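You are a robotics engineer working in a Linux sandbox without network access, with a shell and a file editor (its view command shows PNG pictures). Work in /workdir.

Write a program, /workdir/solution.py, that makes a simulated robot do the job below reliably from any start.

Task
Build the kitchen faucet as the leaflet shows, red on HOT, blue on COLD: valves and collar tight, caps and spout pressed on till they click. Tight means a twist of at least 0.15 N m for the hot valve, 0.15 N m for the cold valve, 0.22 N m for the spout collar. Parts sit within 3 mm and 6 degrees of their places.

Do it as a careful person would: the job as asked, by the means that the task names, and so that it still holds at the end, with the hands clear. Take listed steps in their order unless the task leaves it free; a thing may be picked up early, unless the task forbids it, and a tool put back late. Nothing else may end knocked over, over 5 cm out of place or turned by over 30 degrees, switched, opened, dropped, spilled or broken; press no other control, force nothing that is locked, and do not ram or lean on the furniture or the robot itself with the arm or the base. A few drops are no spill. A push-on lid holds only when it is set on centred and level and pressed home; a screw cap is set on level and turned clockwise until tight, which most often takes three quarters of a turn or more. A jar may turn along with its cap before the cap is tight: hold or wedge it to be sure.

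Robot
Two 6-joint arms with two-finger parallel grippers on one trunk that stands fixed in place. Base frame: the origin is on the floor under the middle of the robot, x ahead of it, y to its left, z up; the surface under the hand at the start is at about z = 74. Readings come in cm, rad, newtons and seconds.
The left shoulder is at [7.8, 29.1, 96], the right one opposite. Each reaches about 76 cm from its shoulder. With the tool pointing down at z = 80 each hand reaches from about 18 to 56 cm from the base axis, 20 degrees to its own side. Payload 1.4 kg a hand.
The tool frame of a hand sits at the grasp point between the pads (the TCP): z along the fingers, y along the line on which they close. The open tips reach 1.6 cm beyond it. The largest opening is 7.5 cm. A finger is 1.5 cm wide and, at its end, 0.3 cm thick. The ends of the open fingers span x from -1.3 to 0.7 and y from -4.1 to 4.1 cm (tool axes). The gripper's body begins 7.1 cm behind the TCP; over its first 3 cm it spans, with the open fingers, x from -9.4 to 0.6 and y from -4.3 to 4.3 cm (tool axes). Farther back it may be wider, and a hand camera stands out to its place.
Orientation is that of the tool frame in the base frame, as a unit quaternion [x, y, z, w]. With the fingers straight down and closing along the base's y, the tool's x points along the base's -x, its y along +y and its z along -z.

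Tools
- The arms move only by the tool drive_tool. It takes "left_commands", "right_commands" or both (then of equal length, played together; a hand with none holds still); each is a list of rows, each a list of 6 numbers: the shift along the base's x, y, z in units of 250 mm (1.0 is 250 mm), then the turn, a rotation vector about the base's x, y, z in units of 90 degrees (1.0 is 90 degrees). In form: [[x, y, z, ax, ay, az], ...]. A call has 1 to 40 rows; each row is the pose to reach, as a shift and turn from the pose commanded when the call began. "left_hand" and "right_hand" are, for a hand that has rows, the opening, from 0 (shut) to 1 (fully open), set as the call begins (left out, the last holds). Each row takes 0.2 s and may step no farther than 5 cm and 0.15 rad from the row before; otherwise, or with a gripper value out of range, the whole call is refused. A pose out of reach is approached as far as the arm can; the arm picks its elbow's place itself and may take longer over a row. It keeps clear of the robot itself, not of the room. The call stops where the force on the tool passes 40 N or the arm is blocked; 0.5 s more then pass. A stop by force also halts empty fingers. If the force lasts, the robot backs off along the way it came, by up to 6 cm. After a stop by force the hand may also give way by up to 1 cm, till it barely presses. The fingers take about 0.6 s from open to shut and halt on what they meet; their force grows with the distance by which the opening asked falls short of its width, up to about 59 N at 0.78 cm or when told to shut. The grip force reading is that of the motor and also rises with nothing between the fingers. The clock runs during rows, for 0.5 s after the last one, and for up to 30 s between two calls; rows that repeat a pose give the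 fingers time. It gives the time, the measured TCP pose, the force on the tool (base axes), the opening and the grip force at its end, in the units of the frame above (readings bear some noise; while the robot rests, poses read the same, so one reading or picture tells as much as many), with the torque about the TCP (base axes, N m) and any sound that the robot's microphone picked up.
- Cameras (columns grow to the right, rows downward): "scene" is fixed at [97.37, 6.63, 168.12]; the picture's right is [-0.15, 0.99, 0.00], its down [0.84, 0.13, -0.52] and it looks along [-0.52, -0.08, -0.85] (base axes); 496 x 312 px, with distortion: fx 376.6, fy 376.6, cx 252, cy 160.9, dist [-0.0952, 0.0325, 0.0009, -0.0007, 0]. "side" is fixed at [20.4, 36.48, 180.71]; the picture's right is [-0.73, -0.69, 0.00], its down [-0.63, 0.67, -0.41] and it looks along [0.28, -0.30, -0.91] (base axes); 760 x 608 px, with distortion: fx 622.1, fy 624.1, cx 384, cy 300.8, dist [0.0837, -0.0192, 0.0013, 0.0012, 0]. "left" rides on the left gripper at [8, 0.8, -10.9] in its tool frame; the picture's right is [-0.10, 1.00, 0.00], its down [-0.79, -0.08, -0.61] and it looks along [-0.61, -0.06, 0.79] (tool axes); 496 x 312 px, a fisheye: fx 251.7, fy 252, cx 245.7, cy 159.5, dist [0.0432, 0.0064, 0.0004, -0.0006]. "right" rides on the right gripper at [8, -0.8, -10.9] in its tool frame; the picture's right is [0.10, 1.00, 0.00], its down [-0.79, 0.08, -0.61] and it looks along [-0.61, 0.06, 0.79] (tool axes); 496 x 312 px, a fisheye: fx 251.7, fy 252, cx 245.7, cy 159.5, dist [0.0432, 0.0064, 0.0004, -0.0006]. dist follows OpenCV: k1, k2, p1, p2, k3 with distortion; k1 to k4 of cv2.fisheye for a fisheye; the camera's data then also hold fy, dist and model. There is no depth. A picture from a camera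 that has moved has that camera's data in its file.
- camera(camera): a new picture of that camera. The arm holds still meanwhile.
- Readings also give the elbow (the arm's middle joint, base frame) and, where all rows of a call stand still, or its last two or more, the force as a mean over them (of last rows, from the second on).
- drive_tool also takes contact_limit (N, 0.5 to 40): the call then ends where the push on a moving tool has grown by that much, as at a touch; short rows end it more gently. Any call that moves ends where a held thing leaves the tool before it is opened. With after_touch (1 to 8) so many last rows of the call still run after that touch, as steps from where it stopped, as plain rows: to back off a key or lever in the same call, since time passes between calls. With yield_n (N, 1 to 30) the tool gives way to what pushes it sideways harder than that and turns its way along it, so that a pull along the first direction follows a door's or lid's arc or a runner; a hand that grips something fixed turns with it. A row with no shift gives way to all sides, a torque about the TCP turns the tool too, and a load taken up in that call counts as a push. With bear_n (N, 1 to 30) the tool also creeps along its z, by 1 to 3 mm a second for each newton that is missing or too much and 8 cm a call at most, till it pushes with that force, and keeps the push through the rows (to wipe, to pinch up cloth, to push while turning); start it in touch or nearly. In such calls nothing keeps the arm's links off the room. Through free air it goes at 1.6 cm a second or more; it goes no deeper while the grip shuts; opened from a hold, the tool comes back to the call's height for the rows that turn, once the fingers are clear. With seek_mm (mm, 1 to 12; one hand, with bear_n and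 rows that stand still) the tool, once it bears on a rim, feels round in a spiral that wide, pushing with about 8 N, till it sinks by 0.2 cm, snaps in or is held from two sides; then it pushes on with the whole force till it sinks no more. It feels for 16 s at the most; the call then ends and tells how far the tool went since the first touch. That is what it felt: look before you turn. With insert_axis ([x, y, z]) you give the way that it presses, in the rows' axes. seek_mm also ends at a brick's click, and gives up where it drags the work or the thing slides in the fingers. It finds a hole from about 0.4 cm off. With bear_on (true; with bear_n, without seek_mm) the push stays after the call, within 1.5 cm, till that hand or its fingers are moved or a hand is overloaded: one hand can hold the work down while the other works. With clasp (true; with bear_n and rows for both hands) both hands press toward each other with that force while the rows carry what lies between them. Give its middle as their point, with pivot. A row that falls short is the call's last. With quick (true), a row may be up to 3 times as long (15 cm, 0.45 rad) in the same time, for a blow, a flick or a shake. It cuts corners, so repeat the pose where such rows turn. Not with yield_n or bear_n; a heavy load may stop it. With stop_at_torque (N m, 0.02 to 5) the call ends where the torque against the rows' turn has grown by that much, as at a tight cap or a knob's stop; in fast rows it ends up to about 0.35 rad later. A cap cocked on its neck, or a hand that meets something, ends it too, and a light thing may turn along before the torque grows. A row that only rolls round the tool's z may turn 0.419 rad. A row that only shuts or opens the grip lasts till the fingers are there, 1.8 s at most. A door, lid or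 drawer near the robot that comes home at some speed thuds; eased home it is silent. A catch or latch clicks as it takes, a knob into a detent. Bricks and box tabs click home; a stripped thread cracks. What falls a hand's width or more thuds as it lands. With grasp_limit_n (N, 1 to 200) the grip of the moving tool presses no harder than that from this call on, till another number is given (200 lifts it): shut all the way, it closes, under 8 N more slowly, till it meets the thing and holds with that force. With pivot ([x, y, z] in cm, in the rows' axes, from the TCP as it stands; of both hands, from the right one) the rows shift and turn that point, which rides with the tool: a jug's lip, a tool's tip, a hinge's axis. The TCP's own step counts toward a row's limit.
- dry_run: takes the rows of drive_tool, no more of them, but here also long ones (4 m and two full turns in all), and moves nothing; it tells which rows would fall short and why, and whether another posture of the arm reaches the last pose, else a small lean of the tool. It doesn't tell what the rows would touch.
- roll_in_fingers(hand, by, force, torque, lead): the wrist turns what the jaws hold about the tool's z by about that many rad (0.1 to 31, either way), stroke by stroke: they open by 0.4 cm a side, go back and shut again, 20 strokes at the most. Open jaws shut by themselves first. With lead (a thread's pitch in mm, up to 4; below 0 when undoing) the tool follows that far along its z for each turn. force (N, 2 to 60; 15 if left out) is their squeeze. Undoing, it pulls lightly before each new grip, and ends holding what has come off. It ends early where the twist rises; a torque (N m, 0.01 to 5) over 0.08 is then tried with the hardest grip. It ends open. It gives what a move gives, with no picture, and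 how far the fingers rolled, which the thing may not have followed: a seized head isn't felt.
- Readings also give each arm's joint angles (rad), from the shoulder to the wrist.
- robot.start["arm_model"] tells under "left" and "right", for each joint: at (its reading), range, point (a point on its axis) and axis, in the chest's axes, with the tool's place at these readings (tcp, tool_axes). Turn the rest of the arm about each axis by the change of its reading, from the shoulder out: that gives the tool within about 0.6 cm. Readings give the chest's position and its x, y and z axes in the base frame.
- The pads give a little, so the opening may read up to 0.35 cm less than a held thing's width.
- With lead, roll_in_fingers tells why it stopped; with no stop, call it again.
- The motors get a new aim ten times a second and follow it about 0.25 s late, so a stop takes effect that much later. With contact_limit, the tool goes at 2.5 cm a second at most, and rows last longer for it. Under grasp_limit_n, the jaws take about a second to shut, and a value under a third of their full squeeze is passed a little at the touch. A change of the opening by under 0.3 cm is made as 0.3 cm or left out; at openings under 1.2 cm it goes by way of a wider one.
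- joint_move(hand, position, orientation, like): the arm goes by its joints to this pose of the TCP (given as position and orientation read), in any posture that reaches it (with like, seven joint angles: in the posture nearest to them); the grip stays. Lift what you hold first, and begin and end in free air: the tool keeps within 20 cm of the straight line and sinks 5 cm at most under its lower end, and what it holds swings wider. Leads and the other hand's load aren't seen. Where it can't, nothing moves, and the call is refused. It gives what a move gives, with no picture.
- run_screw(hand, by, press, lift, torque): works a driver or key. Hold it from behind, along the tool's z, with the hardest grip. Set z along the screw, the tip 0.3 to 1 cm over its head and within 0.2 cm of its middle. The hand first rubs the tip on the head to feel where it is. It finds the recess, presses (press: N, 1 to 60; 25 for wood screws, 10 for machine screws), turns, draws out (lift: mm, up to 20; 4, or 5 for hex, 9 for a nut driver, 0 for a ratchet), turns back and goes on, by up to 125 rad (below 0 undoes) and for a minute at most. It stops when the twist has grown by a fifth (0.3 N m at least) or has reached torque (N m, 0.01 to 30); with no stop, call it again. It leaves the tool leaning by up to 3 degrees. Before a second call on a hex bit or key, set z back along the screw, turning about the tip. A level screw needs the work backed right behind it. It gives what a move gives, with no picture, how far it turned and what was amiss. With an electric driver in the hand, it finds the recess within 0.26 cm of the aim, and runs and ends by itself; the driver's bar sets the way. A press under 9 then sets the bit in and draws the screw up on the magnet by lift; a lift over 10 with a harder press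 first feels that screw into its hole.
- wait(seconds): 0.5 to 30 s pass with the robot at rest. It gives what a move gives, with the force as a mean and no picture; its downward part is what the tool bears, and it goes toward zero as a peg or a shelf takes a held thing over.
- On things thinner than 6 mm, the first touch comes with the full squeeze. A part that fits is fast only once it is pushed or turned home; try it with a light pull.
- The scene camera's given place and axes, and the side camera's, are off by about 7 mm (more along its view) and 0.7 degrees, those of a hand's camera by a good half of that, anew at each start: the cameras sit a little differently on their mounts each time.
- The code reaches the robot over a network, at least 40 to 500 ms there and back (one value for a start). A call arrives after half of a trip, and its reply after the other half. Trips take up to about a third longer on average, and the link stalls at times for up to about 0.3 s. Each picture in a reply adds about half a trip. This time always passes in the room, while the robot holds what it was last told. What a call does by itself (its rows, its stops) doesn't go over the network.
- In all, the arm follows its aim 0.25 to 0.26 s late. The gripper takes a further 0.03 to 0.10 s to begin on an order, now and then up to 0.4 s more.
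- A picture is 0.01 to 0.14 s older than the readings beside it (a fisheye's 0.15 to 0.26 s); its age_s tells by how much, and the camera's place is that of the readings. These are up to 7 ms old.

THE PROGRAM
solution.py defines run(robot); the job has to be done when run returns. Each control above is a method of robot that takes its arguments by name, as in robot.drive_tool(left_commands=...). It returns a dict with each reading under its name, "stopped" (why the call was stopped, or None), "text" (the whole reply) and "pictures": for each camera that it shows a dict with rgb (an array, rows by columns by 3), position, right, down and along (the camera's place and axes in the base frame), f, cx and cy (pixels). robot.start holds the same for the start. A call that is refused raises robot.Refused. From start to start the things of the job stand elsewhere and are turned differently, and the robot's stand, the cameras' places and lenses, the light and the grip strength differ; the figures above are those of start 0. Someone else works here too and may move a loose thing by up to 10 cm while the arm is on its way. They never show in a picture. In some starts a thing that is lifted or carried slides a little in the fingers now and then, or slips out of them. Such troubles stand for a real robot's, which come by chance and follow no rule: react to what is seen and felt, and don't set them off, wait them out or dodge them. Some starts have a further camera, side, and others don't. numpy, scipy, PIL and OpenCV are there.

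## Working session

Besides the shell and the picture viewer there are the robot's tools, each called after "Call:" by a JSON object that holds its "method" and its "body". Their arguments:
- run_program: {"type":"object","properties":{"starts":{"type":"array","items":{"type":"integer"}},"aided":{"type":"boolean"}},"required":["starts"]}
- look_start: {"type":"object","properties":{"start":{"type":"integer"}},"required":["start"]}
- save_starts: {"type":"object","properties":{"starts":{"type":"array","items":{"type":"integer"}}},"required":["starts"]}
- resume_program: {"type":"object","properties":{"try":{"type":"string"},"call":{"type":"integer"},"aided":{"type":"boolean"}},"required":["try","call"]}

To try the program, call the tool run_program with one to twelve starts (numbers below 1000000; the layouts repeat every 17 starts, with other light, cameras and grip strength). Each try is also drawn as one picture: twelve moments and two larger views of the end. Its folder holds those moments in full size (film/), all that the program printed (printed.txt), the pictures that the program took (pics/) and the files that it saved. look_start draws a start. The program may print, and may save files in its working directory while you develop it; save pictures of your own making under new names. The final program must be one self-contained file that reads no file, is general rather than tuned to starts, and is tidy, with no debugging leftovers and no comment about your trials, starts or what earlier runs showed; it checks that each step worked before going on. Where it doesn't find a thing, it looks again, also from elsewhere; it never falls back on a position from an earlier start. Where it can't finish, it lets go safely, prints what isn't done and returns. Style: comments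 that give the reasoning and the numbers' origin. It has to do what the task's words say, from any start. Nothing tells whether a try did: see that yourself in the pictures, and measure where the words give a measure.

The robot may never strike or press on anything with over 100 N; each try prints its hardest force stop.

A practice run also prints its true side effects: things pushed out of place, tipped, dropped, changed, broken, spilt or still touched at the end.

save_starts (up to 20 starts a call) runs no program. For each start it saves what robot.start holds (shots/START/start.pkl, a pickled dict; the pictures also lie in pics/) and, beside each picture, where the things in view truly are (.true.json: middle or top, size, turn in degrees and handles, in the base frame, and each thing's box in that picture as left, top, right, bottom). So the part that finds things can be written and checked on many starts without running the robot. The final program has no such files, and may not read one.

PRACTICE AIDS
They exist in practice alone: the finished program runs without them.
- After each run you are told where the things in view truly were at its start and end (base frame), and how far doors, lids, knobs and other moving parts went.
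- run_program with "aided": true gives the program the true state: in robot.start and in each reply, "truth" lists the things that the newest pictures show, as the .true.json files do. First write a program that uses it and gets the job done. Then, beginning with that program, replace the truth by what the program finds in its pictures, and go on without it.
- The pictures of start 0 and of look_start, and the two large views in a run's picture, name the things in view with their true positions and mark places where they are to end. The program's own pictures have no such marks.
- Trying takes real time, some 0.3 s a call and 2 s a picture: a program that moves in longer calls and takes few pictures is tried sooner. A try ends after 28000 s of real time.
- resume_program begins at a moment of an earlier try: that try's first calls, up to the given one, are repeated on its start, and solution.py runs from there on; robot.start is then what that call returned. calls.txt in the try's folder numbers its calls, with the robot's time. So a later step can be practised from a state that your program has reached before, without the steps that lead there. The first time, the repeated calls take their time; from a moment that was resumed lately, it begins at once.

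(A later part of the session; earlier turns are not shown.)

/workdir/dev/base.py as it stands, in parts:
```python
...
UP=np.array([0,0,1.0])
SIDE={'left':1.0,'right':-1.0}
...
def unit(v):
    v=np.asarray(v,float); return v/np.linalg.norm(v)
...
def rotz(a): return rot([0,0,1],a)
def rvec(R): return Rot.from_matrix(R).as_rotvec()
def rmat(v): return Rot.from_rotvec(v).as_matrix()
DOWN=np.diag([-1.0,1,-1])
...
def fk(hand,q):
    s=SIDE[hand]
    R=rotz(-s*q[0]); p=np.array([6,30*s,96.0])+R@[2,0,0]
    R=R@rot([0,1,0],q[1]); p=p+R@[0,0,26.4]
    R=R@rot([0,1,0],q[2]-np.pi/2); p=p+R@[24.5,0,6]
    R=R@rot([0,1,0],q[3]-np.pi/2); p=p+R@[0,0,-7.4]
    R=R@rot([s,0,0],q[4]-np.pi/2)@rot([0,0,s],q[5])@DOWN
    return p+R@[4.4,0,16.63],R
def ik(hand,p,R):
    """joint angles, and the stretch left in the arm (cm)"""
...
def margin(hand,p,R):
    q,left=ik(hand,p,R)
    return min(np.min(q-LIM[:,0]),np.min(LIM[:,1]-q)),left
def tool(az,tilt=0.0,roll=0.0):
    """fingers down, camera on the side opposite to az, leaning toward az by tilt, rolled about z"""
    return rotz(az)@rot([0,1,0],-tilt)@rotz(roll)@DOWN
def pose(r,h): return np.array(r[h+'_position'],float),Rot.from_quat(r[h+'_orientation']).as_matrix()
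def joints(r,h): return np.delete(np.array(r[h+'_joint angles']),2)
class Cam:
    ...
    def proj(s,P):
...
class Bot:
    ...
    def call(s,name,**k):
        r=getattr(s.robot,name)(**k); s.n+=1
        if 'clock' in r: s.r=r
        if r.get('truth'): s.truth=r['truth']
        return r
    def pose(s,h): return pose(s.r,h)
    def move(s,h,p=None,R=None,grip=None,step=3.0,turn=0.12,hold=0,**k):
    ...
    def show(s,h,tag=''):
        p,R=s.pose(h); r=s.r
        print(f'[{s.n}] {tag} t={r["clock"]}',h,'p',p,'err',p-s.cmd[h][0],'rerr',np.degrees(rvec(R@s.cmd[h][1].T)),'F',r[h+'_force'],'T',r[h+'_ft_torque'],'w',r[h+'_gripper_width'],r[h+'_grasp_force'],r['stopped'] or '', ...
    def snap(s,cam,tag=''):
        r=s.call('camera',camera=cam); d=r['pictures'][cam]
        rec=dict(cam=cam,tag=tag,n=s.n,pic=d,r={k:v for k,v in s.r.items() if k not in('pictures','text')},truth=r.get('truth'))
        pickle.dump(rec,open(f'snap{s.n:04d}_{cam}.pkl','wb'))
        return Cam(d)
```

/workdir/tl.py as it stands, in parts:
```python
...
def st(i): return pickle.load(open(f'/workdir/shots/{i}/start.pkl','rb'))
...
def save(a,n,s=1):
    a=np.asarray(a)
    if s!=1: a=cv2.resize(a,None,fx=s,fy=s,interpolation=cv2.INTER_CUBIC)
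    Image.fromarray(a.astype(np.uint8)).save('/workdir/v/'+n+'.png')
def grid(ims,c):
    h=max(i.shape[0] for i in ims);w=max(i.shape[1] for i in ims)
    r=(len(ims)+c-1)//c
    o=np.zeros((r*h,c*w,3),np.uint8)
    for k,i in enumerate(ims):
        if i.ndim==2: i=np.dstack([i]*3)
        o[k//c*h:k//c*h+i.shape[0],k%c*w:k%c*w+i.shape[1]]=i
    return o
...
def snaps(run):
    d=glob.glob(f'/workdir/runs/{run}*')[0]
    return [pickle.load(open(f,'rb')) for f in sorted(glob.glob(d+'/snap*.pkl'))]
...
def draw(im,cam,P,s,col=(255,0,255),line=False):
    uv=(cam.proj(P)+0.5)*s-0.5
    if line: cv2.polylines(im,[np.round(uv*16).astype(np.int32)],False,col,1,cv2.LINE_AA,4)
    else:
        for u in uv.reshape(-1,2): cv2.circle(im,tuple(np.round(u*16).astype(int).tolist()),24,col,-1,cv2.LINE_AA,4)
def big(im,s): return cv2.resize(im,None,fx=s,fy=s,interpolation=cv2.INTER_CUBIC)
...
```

View /workdir/v/g2.png

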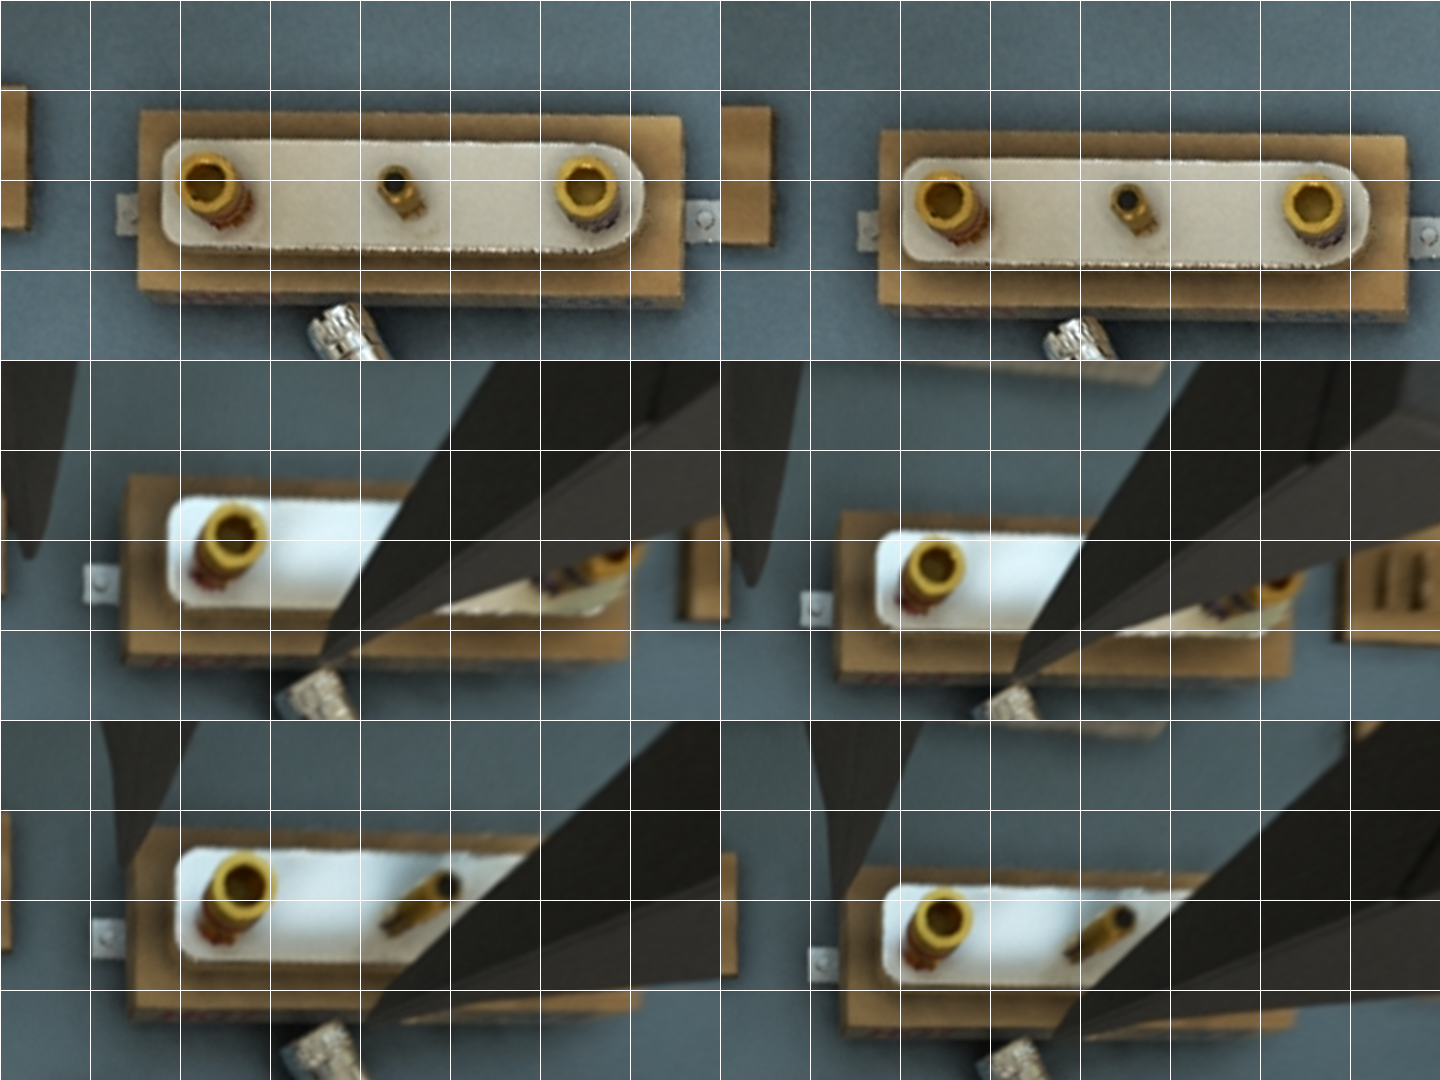

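```bash
cd /workdir; cat > dev/ba.py <<'E'
import sys; sys.path.insert(0,'/workdir')
from tl import *
import copy
from scipy.sparse import lil_matrix
def samp(F,uv):
    sh=uv.shape[:-1]; u=uv.reshape(-1,sh[-1],2).astype(np.float32)
    return cv2.remap(F,u[...,0],u[...,1],cv2.INTER_LINEAR,borderMode=cv2.BORDER_REPLICATE).reshape(sh+F.shape[2:])
def feats(rgb):
    f=cv2.GaussianBlur(rgb.astype(np.float32),(0,0),0.6)
    return {'w':f[...,0]-f[...,2],'l':f.mean(2),'y':(f[...,0]+f[...,1])/2-f[...,2],'g':f[...,1],'b':-f[...,2]}
def seg(a,b,out,n):
    t=((np.arange(n)+.5)/n)[:,None]; a=np.array(a,float);b=np.array(b,float)
    return a+(b-a)*t,np.tile(unit(b-a),(n,1)),np.tile(out,(n,1))
def box_sil(c,yaw,hx,hy,z0,z1,eye,dens=1.0,ns=None):
    R=rotz(yaw); e=(eye-[c[0],c[1],0])@R; o=[]
    for ax,s in((0,1),(0,-1),(1,1),(1,-1)):
        h=[hx,hy]; n=np.zeros(3); n[ax]=s; a=n*h[ax]; t=np.zeros(3); t[1-ax]=h[1-ax]
        z=z0 if e[ax]*s>h[ax] else z1
        o.append(seg(a-t*.95+UP*z,a+t*.95+UP*z,n,ns[ax]))
    P,T,D=[np.concatenate(x) for x in zip(*o)]
    return P@R.T+[c[0],c[1],0],T@R.T,D@R.T
def ring(c,r,sg,n=16,a=None):
    if a is None: a=np.arange(n)*2*np.pi/n
    D=np.c_[np.cos(a),np.sin(a),0*a]; return c+r*D,np.c_[-D[:,1],D[:,0],0*a],D*sg
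def measure(F,cam,P,T,D,L,mask=None):
    uv=cam.proj(P); t=cam.proj(P+.01*T)-uv; n=np.c_[t[:,1],-t[:,0]]; n/=np.linalg.norm(n,axis=1)[:,None]+1e-12
    n*=np.sign(((cam.proj(P+.01*D)-uv)*n).sum(1))[:,None]
    s=np.arange(-L-1,L+1.01,.5); X=uv[:,None]+s[None,:,None]*n[:,None]
    v=samp(F,X); g=v[:,:-4]-v[:,4:]; s=s[2:-2]
    k=np.clip(np.argmax(g*np.exp(-.5*(s/L)**2),1),1,len(s)-2); i=np.arange(len(k))
    a,b,c=g[i,k-1],g[i,k],g[i,k+1]
    d=s[k]+.5*np.clip(.5*(a-c)/np.minimum(a-2*b+c,-1e-6),-1,1)
    H,W=F.shape; q=uv+d[:,None]*n
    ok=(b>5)&(q[:,0]>3)&(q[:,0]<W-4)&(q[:,1]>3)&(q[:,1]<H-4)&(k>1)&(k<len(s)-2)
    if mask is not None: ok&=samp(mask,q[:,None])[:,0]<.01
    return q,n,ok
def moved(c,x):
    d=copy.copy(c); d.p=c.p+x[:3]; d.R=rmat(x[3:]/57.3)@c.R; return d
def gmask(S,cam):
    im=np.array([s['pic']['rgb'].max(2) for s in S if s['cam']==cam]).astype(np.float32)
    m=(np.percentile(im,85,axis=0)<85).astype(np.uint8); m[:110]=0
    return cv2.dilate(m,np.ones((9,9))).astype(np.float32)
G0=dict(x=38.5,y=5,yaw=0,hx=5,hy=15,zb=77,sy=10.15,zs=80.2,ro=1.6,ri=1.05,zp=80.2,rp=.6,sx=0,vy=0,py=0,rc=1.0,zc=75.5,zv=75.,zsb=75.)
def scene(G,truth,eye):
    o=[]; R=rotz(np.radians(G['yaw'])); c=np.array([G['x'],G['y'],0])
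    o.append(('w',box_sil(c,np.radians(G['yaw']),G['hx'],G['hy'],74,G['zb'],eye,ns=(30,12))))
    for s in(1,-1):
        q=c+R@[G['sx'],s*G['sy'],G['zs']]; a=math.atan2(*(q-eye)[1::-1])
        o.append(('y',ring(q,G['ro'],1,a=a+np.linspace(-1.4,1.4,12))))
        o.append(('g',ring(q,G['ri'],-1)))
    o.append(('g',ring(c+R@[G['sx'],0,G['zp']],G['rp'],-1,10)))
    for t in truth:
        n=t['name']; q=np.array(t['centre'])
        if n=='valve board': o.append(('w',box_sil(q,np.radians(t['yaw']+G['vy']),7,4,74,G['zv'],eye,ns=(8,14))))
        if n=='spout board': o.append(('w',box_sil(q,np.radians(t['yaw']+G['py']),7.5,10,74,G['zsb'],eye,ns=(12,12))))
        if n=='jumper washer':
            a=math.atan2(*(eye-q)[1::-1]); o.append(('y',ring([q[0],q[1],74.1],.95,1,a=a+np.linspace(-1.5,1.5,8))))
        if n=='hot index cap' or n=='cold index cap':
            a=math.atan2(*(eye-q)[1::-1]); k='w' if n[0]=='h' else 'w-'
            for z,aa in((74,a),(G['zc'],a+np.pi)):
                P,T,D=ring([q[0],q[1],z],G['rc'],1 if n[0]=='h' else -1,a=aa+np.linspace(-1.4,1.4,7)); o.append(('w',(P,T,D)))
    return o
def solve(S,G,free,masks,Ls=(14,10,6,4,3,2,2)):
    C=[Cam(s['pic']) for s in S]; F=[feats(c.rgb) for c in C]; X=np.zeros((len(S),6))
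    for it,L in enumerate(Ls):
        fr=free if L<7 else free[:3]
        H=np.zeros((len(fr)+6*len(S),)*2); g=np.zeros(len(H)); st=[]
        for j,s in enumerate(S):
            c=moved(C[j],X[j]); eye=c.p; sc=scene(G,s['truth'],eye)
            M=[measure(F[j][k],c,*m,L,masks.get(s['cam'])) for k,m in sc]
            q,n,ok=[np.concatenate(x) for x in zip(*M)]
            def res(G,x): return ((moved(C[j],x).proj(np.concatenate([m[0] for k,m in scene(G,s['truth'],eye)]))-q)*n).sum(1)[ok]
            r=res(G,X[j]); J=[(res({**G,f:G[f]+1e-3},X[j])-r)/1e-3 for f in fr]+[(res(G,X[j]+1e-3*e)-r)/1e-3 for e in np.eye(6)]
            J=np.array(J).T; J[abs(J)>500]=0; w=1/(1+(r/(L/4))**2)/max(.25,(L/4)**2)/2
            idx=list(range(len(fr)))+list(range(len(fr)+6*j,len(fr)+6*j+6))
            H[np.ix_(idx,idx)]+=J.T@(J*w[:,None]); g[idx]+=J.T@(w*r)
            pr=1/np.array([1,1,1,3,3,3.])**2; k=idx[-6:]; H[k,k]+=pr; g[k]+=pr*X[j]
            st.append((ok.sum(),np.median(abs(r))))
        H[range(len(fr)),range(len(fr))]+=1
        d=-np.linalg.solve(H,g)
        for f,v in zip(fr,d): G[f]+=v
        X+=d[len(fr):].reshape(-1,6)
    return G,X,[moved(c,x) for c,x in zip(C,X)],st
if __name__=='__main__':
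    S=snaps('005'); masks={h:gmask(S,h) for h in SIDE}; S=S[9:]
    G,X,C,stt=solve(S,dict(G0),list(G0),masks,(16,14,12,10,8,6,4,3,3,2,2))
    print({k:round(v,2) for k,v in G.items()})
    for s,x,c,t in zip(S,X,C,stt):
        if s['cam'] in SIDE:
            h=s['cam']; p,R=pose(s['r'],h); c0=Cam(s['pic']); dR=rmat(x[3:]/57.3)
            print(h[0],s['n'],x,'tcp',c.p+dR@(p-c0.p)-p,'tool',x[3:]@R,t[0],round(t[1],2))
    pickle.dump((S,X),open('/workdir/v/ba8.pkl','wb'))
    o=[]
    for s,c in list(zip(S,C))[1::8]:
        im=big(c.rgb,1.5)
        for k,m in scene(G,s['truth'],c.p): draw(im,c,m[0],1.5)
        o.append(im)
    save(grid(o,2),'g1')
E
python3 dev/ba.py
```

```text
{'x': np.float64(38.42), 'y': np.float64(5.01), 'yaw': np.float64(-0.08), 'hx': np.float64(5.0), 'hy': np.float64(14.95), 'zb': np.float64(76.63), 'sy': np.float64(10.13), 'zs': np.float64(79.91), 'ro': np.float64(1.6), 'ri': np.float64(1.05), 'zp': np.float64(80.23), 'rp': np.float64(0.61), 'sx': np.float64(-0.01), 'vy': np.float64(-0.09), 'py': np.float64(-0.74), 'rc': np.float64(0.93), 'zc': np.float64(74.93), 'zv': np.float64(74.59), 'zsb': np.float64(74.5)}
l 21 [ 0.14  0.68 -0.04 -2.88  1.05 -0.23] tcp [-0.08  0.07  0.02] tool [3.03 0.08 0.51] 166 0.22
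l 23 [-0.15  0.9   0.16 -2.67  1.25 -1.86] tcp [-0.4   0.17  0.02] tool [3.09 1.11 1.14] 134 0.16
l 25 [ 0.04  0.76  0.19 -3.46  0.25  0.03] tcp [-0.02  0.    0.14] tool [3.2  1.01 0.89] 172 0.25
l 27 [ 0.11  0.7  -0.12 -2.52  1.58 -0.43] tcp [-0.23  0.18 -0.06] tool [ 2.98 -0.01  0.41] 151 0.16
l 29 [-0.14  0.82  0.28 -2.92  0.62 -1.02] tcp [-0.24  0.13  0.16] tool [2.71 1.25 1.03] 169 0.15
l 31 [ 0.14  0.9   0.06 -2.59  1.45 -0.58] tcp [-0.16  0.33  0.  ] tool [2.85 0.83 0.62] 232 0.17
l 33 [-0.18  0.96  0.11 -1.8   1.46 -1.77] tcp [-0.4   0.38 -0.15] tool [2.12 1.75 0.95] 215 0.27
l 35 [ 0.04  0.73  0.04 -2.25  1.19 -1.85] tcp [-0.26  0.1  -0.  ] tool [2.93 0.65 0.96] 209 0.35
l 37 [ 0.04  0.72 -0.1  -1.47  1.61 -2.05] tcp [-0.36  0.18 -0.24] tool [2.67 0.76 1.12] 208 0.19
l 39 [-0.12  0.8  -0.02 -1.63  1.42 -2.14] tcp [-0.41  0.19 -0.21] tool [2.58 1.08 1.18] 192 0.18
l 41 [-0.16  0.75  0.38 -2.49  1.25 -1.1 ] tcp [-0.36  0.14  0.13] tool [2.03 1.96 0.99] 195 0.21
l 43 [-0.04  0.97  0.11 -1.68  1.55 -1.43] tcp [-0.33  0.46 -0.1 ] tool [2.08 1.45 0.91] 144 0.16
l 45 [-0.23  0.73  0.08 -1.96  1.28 -1.83] tcp [-0.43  0.13 -0.12] tool [2.69 0.83 0.96] 117 0.2
l 47 [-0.1   1.07  0.07 -1.68  1.02 -1.97] tcp [-0.34  0.49 -0.01] tool [2.45 0.87 0.98] 163 0.26
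l 49 [ 0.21  0.78 -0.03 -1.17  2.33 -1.63] tcp [-0.28  0.36 -0.29] tool [2.77 0.71 1.11] 148 0.2
l 51 [ 0.03  0.79  0.1  -2.15  1.4  -1.72] tcp [-0.28  0.17 -0.02] tool [2.61 1.27 1.07] 208 0.31
l 53 [-0.47  0.29  0.52 -2.55  0.63 -0.9 ] tcp [-0.47 -0.24  0.15] tool [-0.16  2.69  0.68] 92 0.29
l 55 [-0.34  0.77  0.41 -2.06  0.93 -0.71] tcp [-0.43  0.34  0.1 ] tool [-0.19  2.27  0.65] 139 0.22
l 57 [ 0.33  0.57 -0.37 -2.45  1.66 -0.07] tcp [ 0.01  0.11 -0.07] tool [ 2.63 -1.32  0.36] 190 0.16
l 59 [ 0.16  0.58 -0.03 -2.4   1.82 -1.21] tcp [-0.27  0.01 -0.02] tool [3.11 0.04 0.93] 135 0.23
l 61 [-0.06  1.43  0.77 -4.11  1.3  -1.32] tcp [-0.28  0.46  0.5 ] tool [3.42 2.58 1.42] 140 0.29
l 63 [ 0.31  0.42 -0.41 -0.78  1.99 -1.64] tcp [-0.29  0.23 -0.36] tool [ 1.96 -1.49  1.09] 189 0.25
r 66 [-0.36  0.42 -0.4  -0.05 -1.   -1.86] tcp [-0.13  0.05 -0.2 ] tool [ 1.11 -0.82  1.6 ] 187 0.25
r 68 [-0.19  0.56 -0.31 -0.52 -1.05 -1.96] tcp [-0.04  0.11 -0.1 ] tool [ 1.09 -1.    1.73] 99 0.18
r 70 [ 0.03  0.43 -0.51 -1.29 -1.2  -1.45] tcp [ 0.23 -0.01 -0.33] tool [ 0.7  -1.5   1.56] 170 0.16
r 72 [-0.3   0.46 -0.33 -0.27 -0.74 -1.97] tcp [-0.09  0.05 -0.2 ] tool [ 1.14 -0.63  1.68] 168 0.24
r 74 [ 0.01  0.3  -0.5  -0.75 -1.23 -1.72] tcp [ 0.15 -0.11 -0.27] tool [ 0.62 -1.41  1.63] 173 0.33
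r 76 [-0.18  0.41 -0.42 -0.59 -1.38 -2.02] tcp [ 0.18 -0.01 -0.24] tool [ 1.35 -1.    1.88] 209 0.22
r 78 [-0.07  0.42 -0.34 -1.04 -1.1  -1.94] tcp [ 0.18 -0.06 -0.2 ] tool [ 1.29 -0.92  1.88] 181 0.28
r 80 [-0.28  0.45 -0.17 -0.23 -0.49 -2.08] tcp [-0.01  0.06 -0.11] tool [ 1.25 -0.17  1.74] 189 0.21
r 82 [-0.    0.26 -0.25 -0.14 -0.86 -2.02] tcp [ 0.07 -0.16 -0.07] tool [ 0.68 -1.07  1.8 ] 123 0.16
r 84 [-0.04  0.39 -0.4  -0.41 -1.18 -1.69] tcp [ 0.08  0.01 -0.17] tool [ 0.64 -1.23  1.58] 164 0.24
r 86 [-0.    0.38 -0.34 -0.39 -1.02 -1.97] tcp [ 0.21 -0.04 -0.16] tool [ 1.11 -0.83  1.78] 225 0.31
r 88 [-0.03  0.35 -0.46 -0.91 -1.35 -1.65] tcp [ 0.3  -0.05 -0.32] tool [ 1.27 -1.05  1.63] 168 0.32
r 90 [ 0.02  0.36 -0.33 -0.44 -0.72 -1.97] tcp [ 0.07 -0.09 -0.18] tool [ 0.87 -0.94  1.72] 115 0.14
r 92 [-0.3   0.47 -0.35 -0.22 -1.18 -2.01] tcp [ 0.02  0.09 -0.16] tool [ 1.26 -0.82  1.8 ] 190 0.22
r 94 [-0.05  0.39 -0.45 -1.01 -1.38 -1.76] tcp [ 0.28 -0.05 -0.3 ] tool [ 1.38 -1.06  1.74] 214 0.27
r 96 [-0.31  0.49 -0.21 -0.34 -0.56 -1.88] tcp [-0.04  0.13 -0.15] tool [ 1.18 -0.17  1.6 ] 169 0.29
r 98 [-0.23  0.41 -0.41 -0.4  -1.27 -1.69] tcp [ 0.07  0.07 -0.23] tool [ 1.12 -0.95  1.58] 214 0.26
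r 100 [-0.64  0.12 -0.31  0.24 -1.   -1.74] tcp [-0.21  0.04 -0.2 ] tool [1.16 0.48 1.58] 170 0.18
r 102 [-0.06  0.37 -0.46 -0.72 -1.16 -1.72] tcp [ 0.11 -0.04 -0.26] tool [ 0.79 -1.27  1.61] 194 0.28
r 104 [ 0.09  0.24 -0.31 -0.34 -0.84 -1.92] tcp [ 0.1  -0.16 -0.14] tool [ 0.5  -1.11  1.74] 140 0.18
r 106 [-0.44  0.58 -0.25 -0.41 -1.15 -1.84] tcp [-0.13  0.21 -0.09] tool [ 1.32 -0.52  1.69] 178 0.14
r 108 [-0.73  0.33  0.08 -0.99 -0.89 -1.98] tcp [-0.29  0.18 -0.07] tool [0.62 1.46 1.78] 181 0.18
```

View /workdir/v/g1.png

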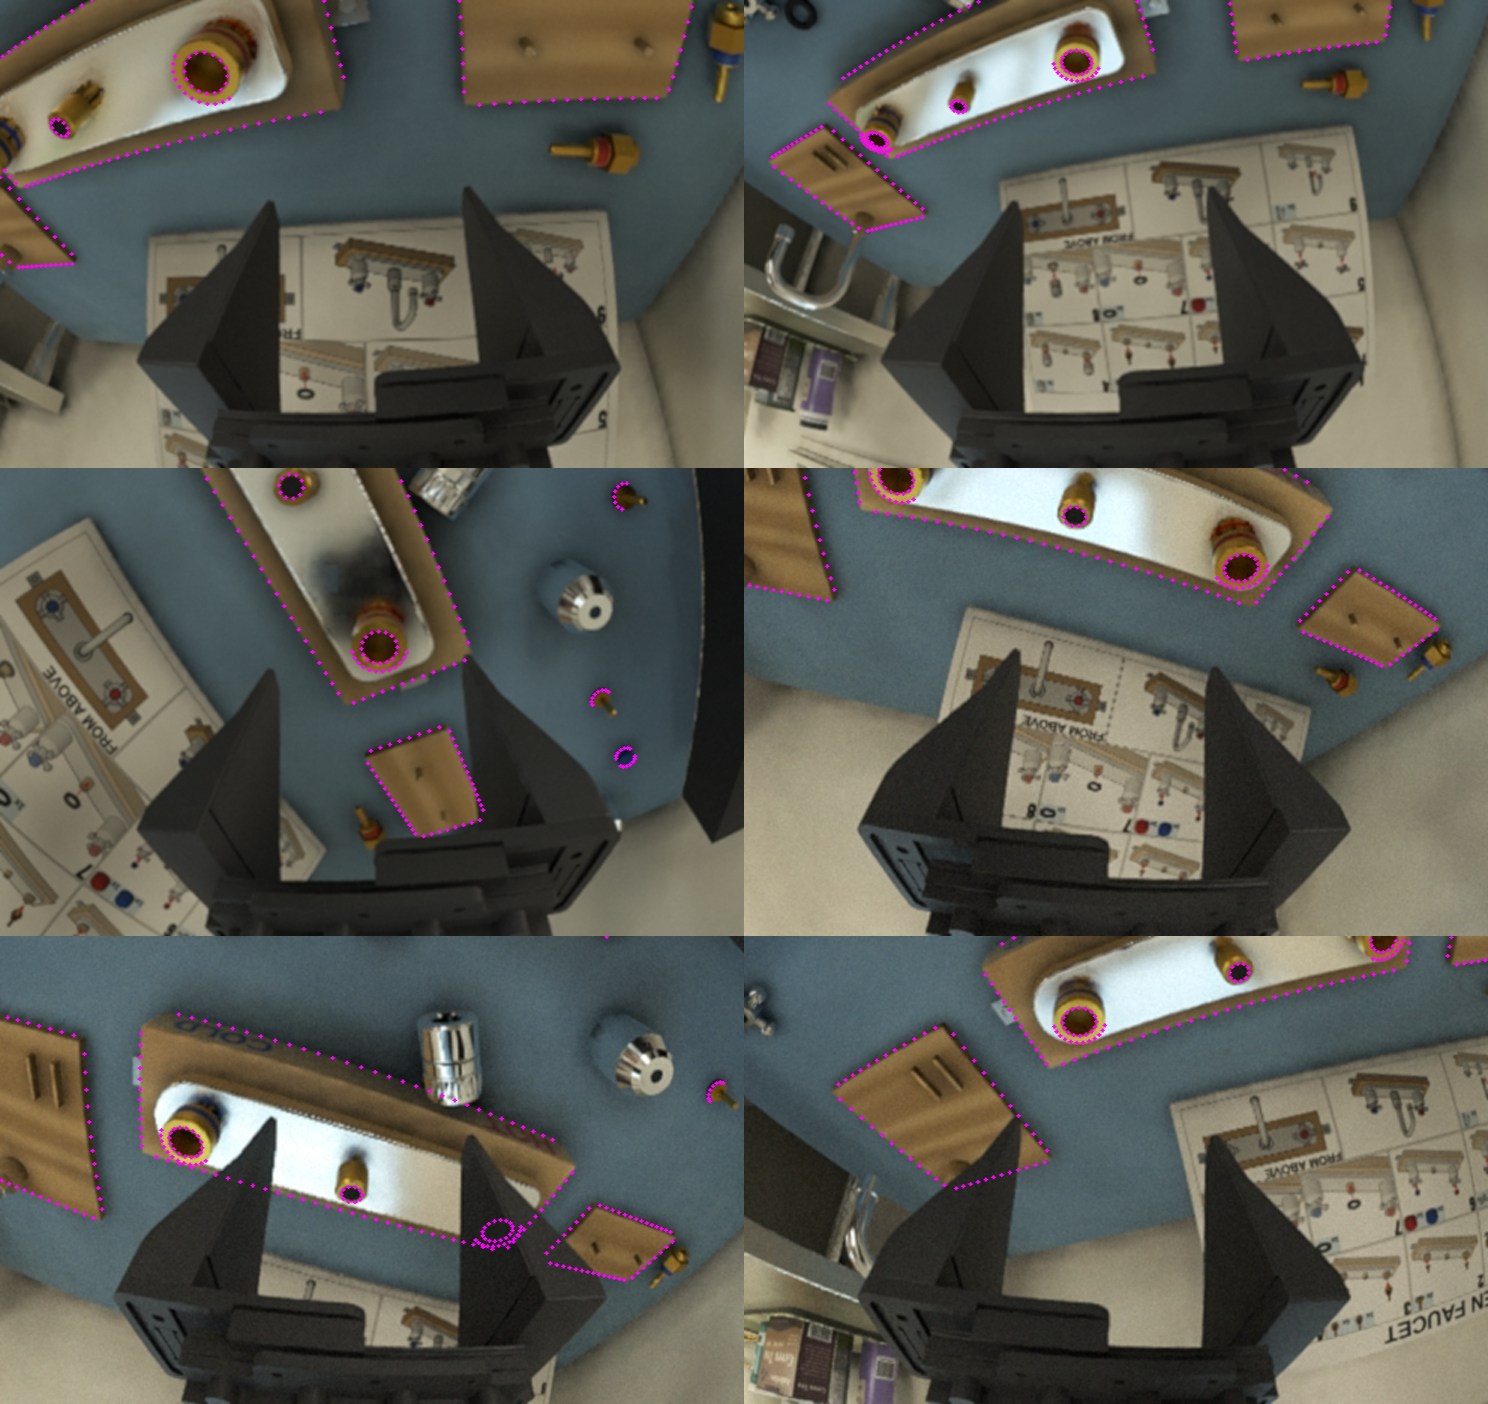

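```bash
cd /workdir; python3 - <<'E'
s=open('dev/ba.py').read()
s=s.replace("G['hy'],74,G['zb']","G['hy'],G['z0'],G['zb']").replace("7,4,74,G['zv']","7,4,G['z1'],G['zv']").replace("7.5,10,74,G['zsb']","7.5,10,G['z1'],G['zsb']").replace("for z,aa in((74,a)","for z,aa in((G['z2'],a)").replace("[q[0],q[1],74.1]","[q[0],q[1],G['z3']]")
s=s.replace("zsb=75.)","zsb=75.,z0=74.3,z1=74.3,z2=74.2,z3=74.3)").replace("list(G0),masks","[k for k in G0 if k not in('zv','zsb')],masks").replace("{k:round(v,2)","{k:round(float(v),2)").replace("            print(h[0],s['n']","            0 and print(h[0],s['n']")
open('dev/ba.py','w').write(s)
E
python3 dev/ba.py
cat > dev/em.py <<'E'
import sys; sys.path.insert(0,'/workdir')
from tl import *
S,X=pickle.load(open('/workdir/v/ba8.pkl','rb'))
for h in SIDE:
    D=[(s,x) for s,x in zip(S,X) if s['cam']==h]
    Q=np.array([joints(s['r'],h) for s,x in D]); sg=np.sign(np.diff(Q,axis=0,prepend=Q[:1]))
    def grav(q):
        p,R=fk(h,q); c=p+R@[-4,0,-12]; a1=q[1]; a2=q[1]+q[2]-np.pi/2; a3=a2+q[3]-np.pi/2
        r1=26.4*np.sin(a1); r2=24.5*np.cos(a2)+6*np.sin(a2); r3=-12*np.sin(a3)
        return np.array([0,(r1+.7*r2+.3*r3)/30,(r2+.5*r3)/25,r3/12,-np.sin(q[4]-np.pi/2)*np.cos(a3),0])
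    def res(v,use):
        o=[]
        for (s,x),q,g in zip(D,Q,sg):
            c=Cam(s['pic']); p,R=fk(h,q); cp=(c.p-p)@R; cR=R.T@c.R
            dq=v[:6]*('o' in use)+v[12:18]*grav(q)*('g' in use)+v[18:24]*g*('b' in use)+v[24:30]*(q-Q.mean(0))*('s' in use)
            p2,R2=fk(h,q+dq/57.3)
            cp2=p2+R2@(cp+v[6:9]); cR2=R2@rmat(v[9:12]/57.3)@cR
            tR=rmat(x[3:]/57.3)@c.R; tp=c.p+x[:3]
            e=np.r_[(cp2+cR2@[0,0,22])-(tp+tR@[0,0,22]),rvec(cR2@tR.T)*57.3]
            o.append(e)
        return np.array(o)
    for use in('','o','og','ob','ogb','ogs','ogbs'):
        f=least_squares(lambda v:np.r_[(res(v,use)/[.05,.05,.05,.2,.2,.2]).ravel(),v/2],np.zeros(30),loss='soft_l1')
        r=res(f.x,use); print(h,use,'mad',1.48*np.median(abs(r),0),'std',r.std(0)); 
        if use in('o','ogb','ogbs'): print(f.x.reshape(-1,6))
E
python3 dev/em.py
```

```text
{'x': 38.44, 'y': 5.01, 'yaw': -0.05, 'hx': 4.99, 'hy': 14.96, 'zb': 77.06, 'sy': 10.15, 'zs': 80.32, 'ro': 1.61, 'ri': 1.05, 'zp': 80.64, 'rp': 0.61, 'sx': -0.01, 'vy': -0.05, 'py': -0.72, 'rc': 0.89, 'zc': 75.38, 'zv': 75.0, 'zsb': 75.0, 'z0': 74.3, 'z1': 74.47, 'z2': 74.24, 'z3': 74.64}
left  mad [0.1  0.22 0.12 0.6  0.58 0.27] std [0.18 0.22 0.12 0.71 1.07 0.36]
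left o mad [0.06 0.13 0.08 0.19 0.15 0.23] std [0.07 0.11 0.08 0.27 0.25 0.23]
[[-1.29 -0.01  0.33  0.31 -2.68 -1.11]
 [-0.05  0.36 -0.49  0.47  0.02  1.05]
 [ 0.    0.    0.    0.    0.    0.  ]
 [ 0.    0.    0.    0.    0.    0.  ]
 [ 0.    0.    0.    0.    0.    0.  ]]
left og mad [0.06 0.13 0.06 0.21 0.16 0.24] std [0.05 0.12 0.08 0.27 0.21 0.24]
left ob mad [0.04 0.08 0.06 0.1  0.13 0.19] std [0.07 0.06 0.07 0.28 0.25 0.17]
left ogb mad [0.06 0.07 0.05 0.15 0.19 0.19] std [0.05 0.06 0.07 0.28 0.23 0.17]
[[-1.13 -0.09 -0.51  0.44 -2.65 -0.92]
 [-0.08  0.43 -0.4   0.45 -0.04  1.07]
 [-0.   -0.04  0.76  0.28 -0.56  0.  ]
 [-0.13 -0.06 -0.05 -0.05 -0.09 -0.07]
 [ 0.    0.    0.    0.    0.    0.  ]]
left ogs mad [0.07 0.1  0.06 0.19 0.16 0.26] std [0.05 0.08 0.07 0.29 0.19 0.22]
left ogbs mad [0.06 0.07 0.05 0.16 0.16 0.18] std [0.05 0.06 0.07 0.29 0.2  0.17]
[[-1.14  0.05 -0.86  0.66 -2.61 -0.93]
 [-0.09  0.42 -0.32  0.48 -0.02  1.05]
 [ 0.   -0.34  1.05 -0.23 -0.01 -0.  ]
 [-0.11 -0.06 -0.03 -0.01 -0.1  -0.11]
 [-0.14  0.09 -0.28 -0.73  0.41  0.14]]
right  mad [0.12 0.09 0.06 0.32 0.26 0.14] std [0.1  0.09 0.07 0.55 0.32 0.17]
right o mad [0.09 0.07 0.04 0.07 0.2  0.08] std [0.08 0.07 0.05 0.09 0.15 0.1 ]
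[[ 0.51 -0.03  0.53 -0.39  1.51  1.03]
 [-0.19  0.17 -0.41 -0.   -0.13  1.17]
 [ 0.    0.    0.    0.    0.    0.  ]
 [ 0.    0.    0.    0.    0.    0.  ]
 [ 0.    0.    0.    0.    0.    0.  ]]
right og mad [0.09 0.09 0.06 0.1  0.08 0.1 ] std [0.06 0.07 0.05 0.1  0.09 0.1 ]
right ob mad [0.07 0.05 0.05 0.1  0.14 0.1 ] std [0.07 0.06 0.04 0.11 0.12 0.09]
right ogb mad [0.06 0.06 0.05 0.1  0.08 0.09] std [0.06 0.06 0.04 0.1  0.08 0.09]
[[ 0.6  -0.75 -0.1  -0.11  1.62  1.08]
 [-0.25  0.19 -0.14  0.04 -0.15  1.2 ]
 [ 0.    0.4   0.49  0.74  0.95  0.  ]
 [-0.06 -0.05 -0.01  0.01 -0.03  0.01]
 [ 0.    0.    0.    0.    0.    0.  ]]
right ogs mad [0.08 0.07 0.05 0.08 0.1  0.12] std [0.06 0.07 0.05 0.1  0.09 0.1 ]
right ogbs mad [0.05 0.06 0.05 0.09 0.06 0.1 ] std [0.06 0.06 0.04 0.1  0.08 0.09]
[[ 0.58 -0.39  0.6  -0.33  1.54  1.11]
 [-0.26  0.19 -0.23  0.03 -0.15  1.17]
 [-0.    0.08 -0.01  0.86  0.36 -0.  ]
 [-0.07 -0.06 -0.01 -0.01 -0.03 -0.  ]
 [ 0.13 -0.01 -0.22  0.06 -0.49  0.05]]
```

```bash
cd /workdir
cat > dev/e3.py <<'E'
def run(robot):
    b=Bot(robot); t0=time.time()
    b.move('right',[28,-30,102],tool(0.1))
    h='left'; rng=np.random.default_rng(1); L=[]
    p0=np.array([44,14,90.]); R0=tool(-.4,.2)
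    b.move(h,p0,R0,hold=2)
    def rec(tag): L.append((tag,ik(h,*b.cmd[h])[0],joints(b.r,h),ik(h,*b.pose(h))[0],b.r[h+'_force'],b.r['clock']))
    rec('start')
    for i in range(3): b.call('wait',seconds=2); rec('wait')
    q0=ik(h,p0,R0)[0]
    for k in list(range(1,9))+list(range(7,-9,-1))+list(range(-7,1)):
        b.move(h,*fk(h,q0+k*0.0015)); rec(f'ramp{k}')
    for i in range(10):
        b.move(h,*fk(h,q0+rng.normal(size=6)*.03)); rec('rand')
        b.move(h,p0,R0); rec('back')
        b.move(h,p0,R0,hold=3); rec('hold')
    pickle.dump(L,open('fr.pkl','wb'))
    print('real',time.time()-t0,b.r['clock'],b.n)
    # side views of the right gripper
    b.move('left',[34,22,100],tool(0))
    b.move('right',[36,-4,95],tool(0.0))
    for p,az,t in(([36,9,93],-1.57,.8),([30,10,93],-1.3,.8),([42,10,93],-1.8,.8)):
        print(margin('left',p,tool(az,t)))
        b.move('left',p,tool(az,t),hold=2); b.show('left'); b.snap('left')
        b.move('right',grip=0,hold=3); b.snap('left'); b.move('right',grip=7.5,hold=3)
    b.move('right',[36,-4,95],tool(1.57)); b.move('left',[36,9,93],tool(-1.57,.8),hold=2); b.snap('left')
    b.snap('right');b.snap('side')
    print('real',time.time()-t0,b.r['clock'],b.n)
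E
cat dev/base.py dev/e3.py > solution.py
```

```text
(no output)
```

Call:
{"method": "run_program", "body": {"starts": [0,3,5]}}

```text
start 0: the program ran to its end; ended at 105 s after 89 calls; force stops 0; side effects: none; picture: runs/006_start0/film.png
truly, at the start (base frame, cm): jumper washer middle [47.2, 17.1, 75.4], turned 38.0 degrees; valve shroud middle [60.0, 43.0, 76.6], turned -166.0 degrees; cross handle middle [33.1, -19.2, 74.8], turned -92.0 degrees; jumper washer middle [49.6, 31.9, 75.4], turned 157.0 degrees; valve shroud middle [33.9, 35.2, 76.6], turned 42.0 degrees; cross handle middle [63.7, 2.5, 74.8], turned -162.0 degrees; spout seal middle [54.6, -19.0, 74.2], turned -76.0 degrees; hot valve middle [69.2, 14.2, 75.3], turned 27.0 degrees; hot index cap middle [58.4, -18.9, 74.8], turned 150.0 degrees; cold valve middle [29.1, 17.0, 75.3], turned 100.0 degrees; cold index cap middle [32.6, -4.6, 74.8], turned 77.0 degrees; spout collar middle [40.0, 24.6, 75.7], turned -15.0 degrees; swan neck spout middle [60.7, -36.0, 83.5], turned -78.0 degrees; valve board middle [56.5, 29.0, 75.2], turned -90.0 degrees; spout board middle [59.2, -33.2, 75.6], turned -78.0 degrees
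truly, at the end (base frame, cm): jumper washer middle [47.2, 17.1, 75.4], turned 38.0 degrees; valve shroud middle [60.0, 43.0, 76.6], turned -166.0 degrees; cross handle middle [33.1, -19.2, 74.8], turned -92.0 degrees; jumper washer middle [49.6, 31.9, 75.4], turned 157.0 degrees; valve shroud middle [33.9, 35.2, 76.6], turned 42.0 degrees; cross handle middle [63.7, 2.5, 74.8], turned -162.0 degrees; spout seal middle [54.6, -19.0, 74.2], turned -76.0 degrees; hot valve middle [69.2, 14.2, 75.3], turned 27.0 degrees; hot index cap middle [58.4, -18.9, 74.8], turned 150.0 degrees; cold valve middle [29.1, 17.0, 75.3], turned 100.0 degrees; cold index cap middle [32.6, -4.6, 74.8], turned 77.0 degrees; spout collar middle [40.0, 24.6, 75.7], turned -15.0 degrees; swan neck spout middle [60.7, -36.0, 83.5], turned -78.0 degrees; valve board middle [56.5, 29.0, 75.2], turned -90.0 degrees; spout board middle [59.2, -33.2, 75.6], turned -78.0 degrees
real 48.95921516418457 73.7 67
(np.float64(0.808612805020144), 18.246849944042886)
[70]  t=82.2 left p [35.96  9.12 93.05] err [-0.04  0.12  0.05] rerr [0.17 0.05 0.28] F [-1.1, 0.6, -0.3] T [0.02, 0.0, 0.01] w 7.51 0.1  
(np.float64(0.7021945846007478), 26.17772603688852)
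[75]  t=88.2 left p [29.86  9.98 92.89] err [-0.14 -0.02 -0.11] rerr [-0.14  0.36 -0.24] F [1.4, -0.1, -0.6] T [-0.02, 0.01, -0.02] w 7.51 0.0  
(np.float64(0.43614022638874395), 9.7847272369563)
[80]  t=94.7 left p [41.99 10.04 92.99] err [-0.01  0.04 -0.01] rerr [ 0.09 -0.17  0.24] F [-1.8, 0.6, -0.1] T [0.0, 0.04, 0.03] w 7.51 0.0  
real 80.30688643455505 104.2 89

start 3: the program ran to its end; ended at 97 s after 89 calls; force stops 0; side effects: none; picture: runs/006_start3/film.png
truly, at the start (base frame, cm): jumper washer middle [31.3, 25.9, 75.4], turned 54.0 degrees; valve shroud middle [55.0, 32.6, 76.6], turned 117.0 degrees; cross handle middle [24.3, -9.7, 74.8], turned -111.0 degrees; jumper washer middle [30.1, 1.4, 75.4], turned 74.0 degrees; valve shroud middle [34.6, 12.1, 76.6], turned 67.0 degrees; cross handle middle [21.6, 1.7, 74.8], turned 96.0 degrees; spout seal middle [38.1, -37.6, 74.2], turned 96.0 degrees; hot valve middle [23.2, 32.3, 75.3], turned -88.0 degrees; hot index cap middle [52.9, 2.0, 74.8], turned -111.0 degrees; cold valve middle [18.9, 23.2, 75.3], turned -172.0 degrees; cold index cap middle [55.4, -3.6, 74.8], turned 75.0 degrees; spout collar middle [24.8, 11.1, 75.7], turned -111.0 degrees; swan neck spout middle [50.4, -33.5, 83.5], turned -69.0 degrees; spout board middle [48.5, -31.0, 75.6], turned -69.0 degrees; valve board middle [46.5, 24.0, 75.2], turned -90.0 degrees
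truly, at the end (base frame, cm): jumper washer middle [31.3, 25.9, 75.4], turned 54.0 degrees; valve shroud middle [55.0, 32.6, 76.6], turned 117.0 degrees; cross handle middle [24.3, -9.7, 74.8], turned -111.0 degrees; jumper washer middle [30.1, 1.4, 75.4], turned 74.0 degrees; valve shroud middle [34.6, 12.1, 76.6], turned 67.0 degrees; cross handle middle [21.6, 1.7, 74.8], turned 96.0 degrees; spout seal middle [38.1, -37.6, 74.2], turned 96.0 degrees; hot valve middle [23.2, 32.3, 75.3], turned -88.0 degrees; hot index cap middle [52.9, 2.0, 74.8], turned -111.0 degrees; cold valve middle [18.9, 23.2, 75.3], turned -172.0 degrees; cold index cap middle [55.4, -3.6, 74.8], turned 75.0 degrees; spout collar middle [24.8, 11.1, 75.7], turned -111.0 degrees; swan neck spout middle [50.4, -33.5, 83.5], turned -69.0 degrees; valve board middle [46.5, 24.0, 75.2], turned -90.0 degrees; spout board middle [48.5, -31.0, 75.6], turned -69.0 degrees; faucet leaflet middle [70.6, 2.7, 87.3], turned -93.0 degrees
real 44.75999927520752 68.2 67
(np.float64(0.808612805020144), 18.246849944042886)
[70]  t=76.6 left p [36.08  9.18 93.05] err [0.08 0.18 0.05] rerr [0.25 0.1  0.61] F [-0.2, -0.4, 1.6] T [0.04, 0.0, 0.04] w 7.5 0.1  
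(np.float64(0.7021945846007478), 26.17772603688852)
[75]  t=82.0 left p [30.02  9.95 93.04] err [ 0.02 -0.05  0.04] rerr [-0.03  0.35 -0.5 ] F [0.9, -0.4, 0.2] T [-0.01, 0.0, -0.03] w 7.5 0.2  
(np.float64(0.43614022638874395), 9.7847272369563)
[80]  t=88.0 left p [41.89 10.15 93.01] err [-0.11  0.15  0.01] rerr [ 0.27 -0.22  0.17] F [-1.2, -0.7, 0.1] T [0.01, 0.0, 0.03] w 7.5 0.1  
real 77.49697136878967 97.1 89

start 5: the program ran to its end; ended at 113 s after 89 calls; force stops 0; side effects: none; picture: runs/006_start5/film.png
truly, at the start (base frame, cm): jumper washer middle [44.8, 12.0, 75.4], turned 30.0 degrees; valve shroud middle [34.8, 10.8, 76.6], turned -51.0 degrees; cross handle middle [40.2, -16.6, 74.8], turned -163.0 degrees; jumper washer middle [47.6, 30.0, 75.4], turned -95.0 degrees; valve shroud middle [40.4, 24.1, 76.6], turned 156.0 degrees; cross handle middle [44.6, -27.6, 74.8], turned 50.0 degrees; spout seal middle [63.6, -29.9, 75.2], turned -98.0 degrees; hot valve middle [61.5, 32.2, 75.3], turned 141.0 degrees; hot index cap middle [37.0, -34.8, 74.8], turned 173.0 degrees; cold valve middle [29.5, 29.7, 75.3], turned -44.0 degrees; cold index cap middle [61.2, -17.9, 74.8], turned -141.0 degrees; spout collar middle [39.6, -4.1, 75.7], turned -118.0 degrees; swan neck spout middle [67.7, -36.5, 83.5], turned -54.0 degrees; valve board middle [56.5, 24.2, 75.2], turned -83.0 degrees
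truly, at the end (base frame, cm): jumper washer middle [44.8, 12.0, 75.4], turned 30.0 degrees; valve shroud middle [34.8, 10.8, 76.6], turned -51.0 degrees; cross handle middle [40.2, -16.6, 74.8], turned -163.0 degrees; jumper washer middle [47.6, 30.0, 75.4], turned -95.0 degrees; valve shroud middle [40.4, 24.1, 76.6], turned 156.0 degrees; cross handle middle [44.6, -27.6, 74.8], turned 50.0 degrees; spout seal middle [63.6, -29.9, 75.2], turned -98.0 degrees; hot valve middle [61.5, 32.2, 75.3], turned 141.0 degrees; hot index cap middle [37.0, -34.8, 74.8], turned 173.0 degrees; cold valve middle [29.5, 29.7, 75.3], turned -44.0 degrees; cold index cap middle [61.2, -17.9, 74.8], turned -141.0 degrees; spout collar middle [39.6, -4.1, 75.7], turned -118.0 degrees; swan neck spout middle [67.7, -36.5, 83.5], turned -54.0 degrees; valve board middle [56.5, 24.2, 75.2], turned -83.0 degrees; faucet leaflet middle [77.1, 2.7, 87.3], turned -81.0 degrees
real 49.826770067214966 79.5 67
(np.float64(0.808612805020144), 18.246849944042886)
[70]  t=88.4 left p [36.01  9.14 93.02] err [0.01 0.14 0.02] rerr [ 0.32 -0.1   0.35] F [-0.2, -0.5, -0.1] T [0.01, 0.04, -0.02] w 7.5 0.0  
(np.float64(0.7021945846007478), 26.17772603688852)
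[75]  t=94.9 left p [29.94 10.1  92.94] err [-0.06  0.1  -0.06] rerr [ 0.01  0.06 -0.37] F [0.9, -0.7, -0.3] T [0.0, 0.02, -0.01] w 7.5 0.1  
(np.float64(0.43614022638874395), 9.7847272369563)
[80]  t=101.7 left p [41.92 10.05 93.13] err [-0.08  0.05  0.13] rerr [ 0.34 -0.31  0.2 ] F [-1.6, 0.5, -0.3] T [0.0, 0.03, -0.02] w 7.5 0.2  
real 85.35559296607971 112.0 89
```

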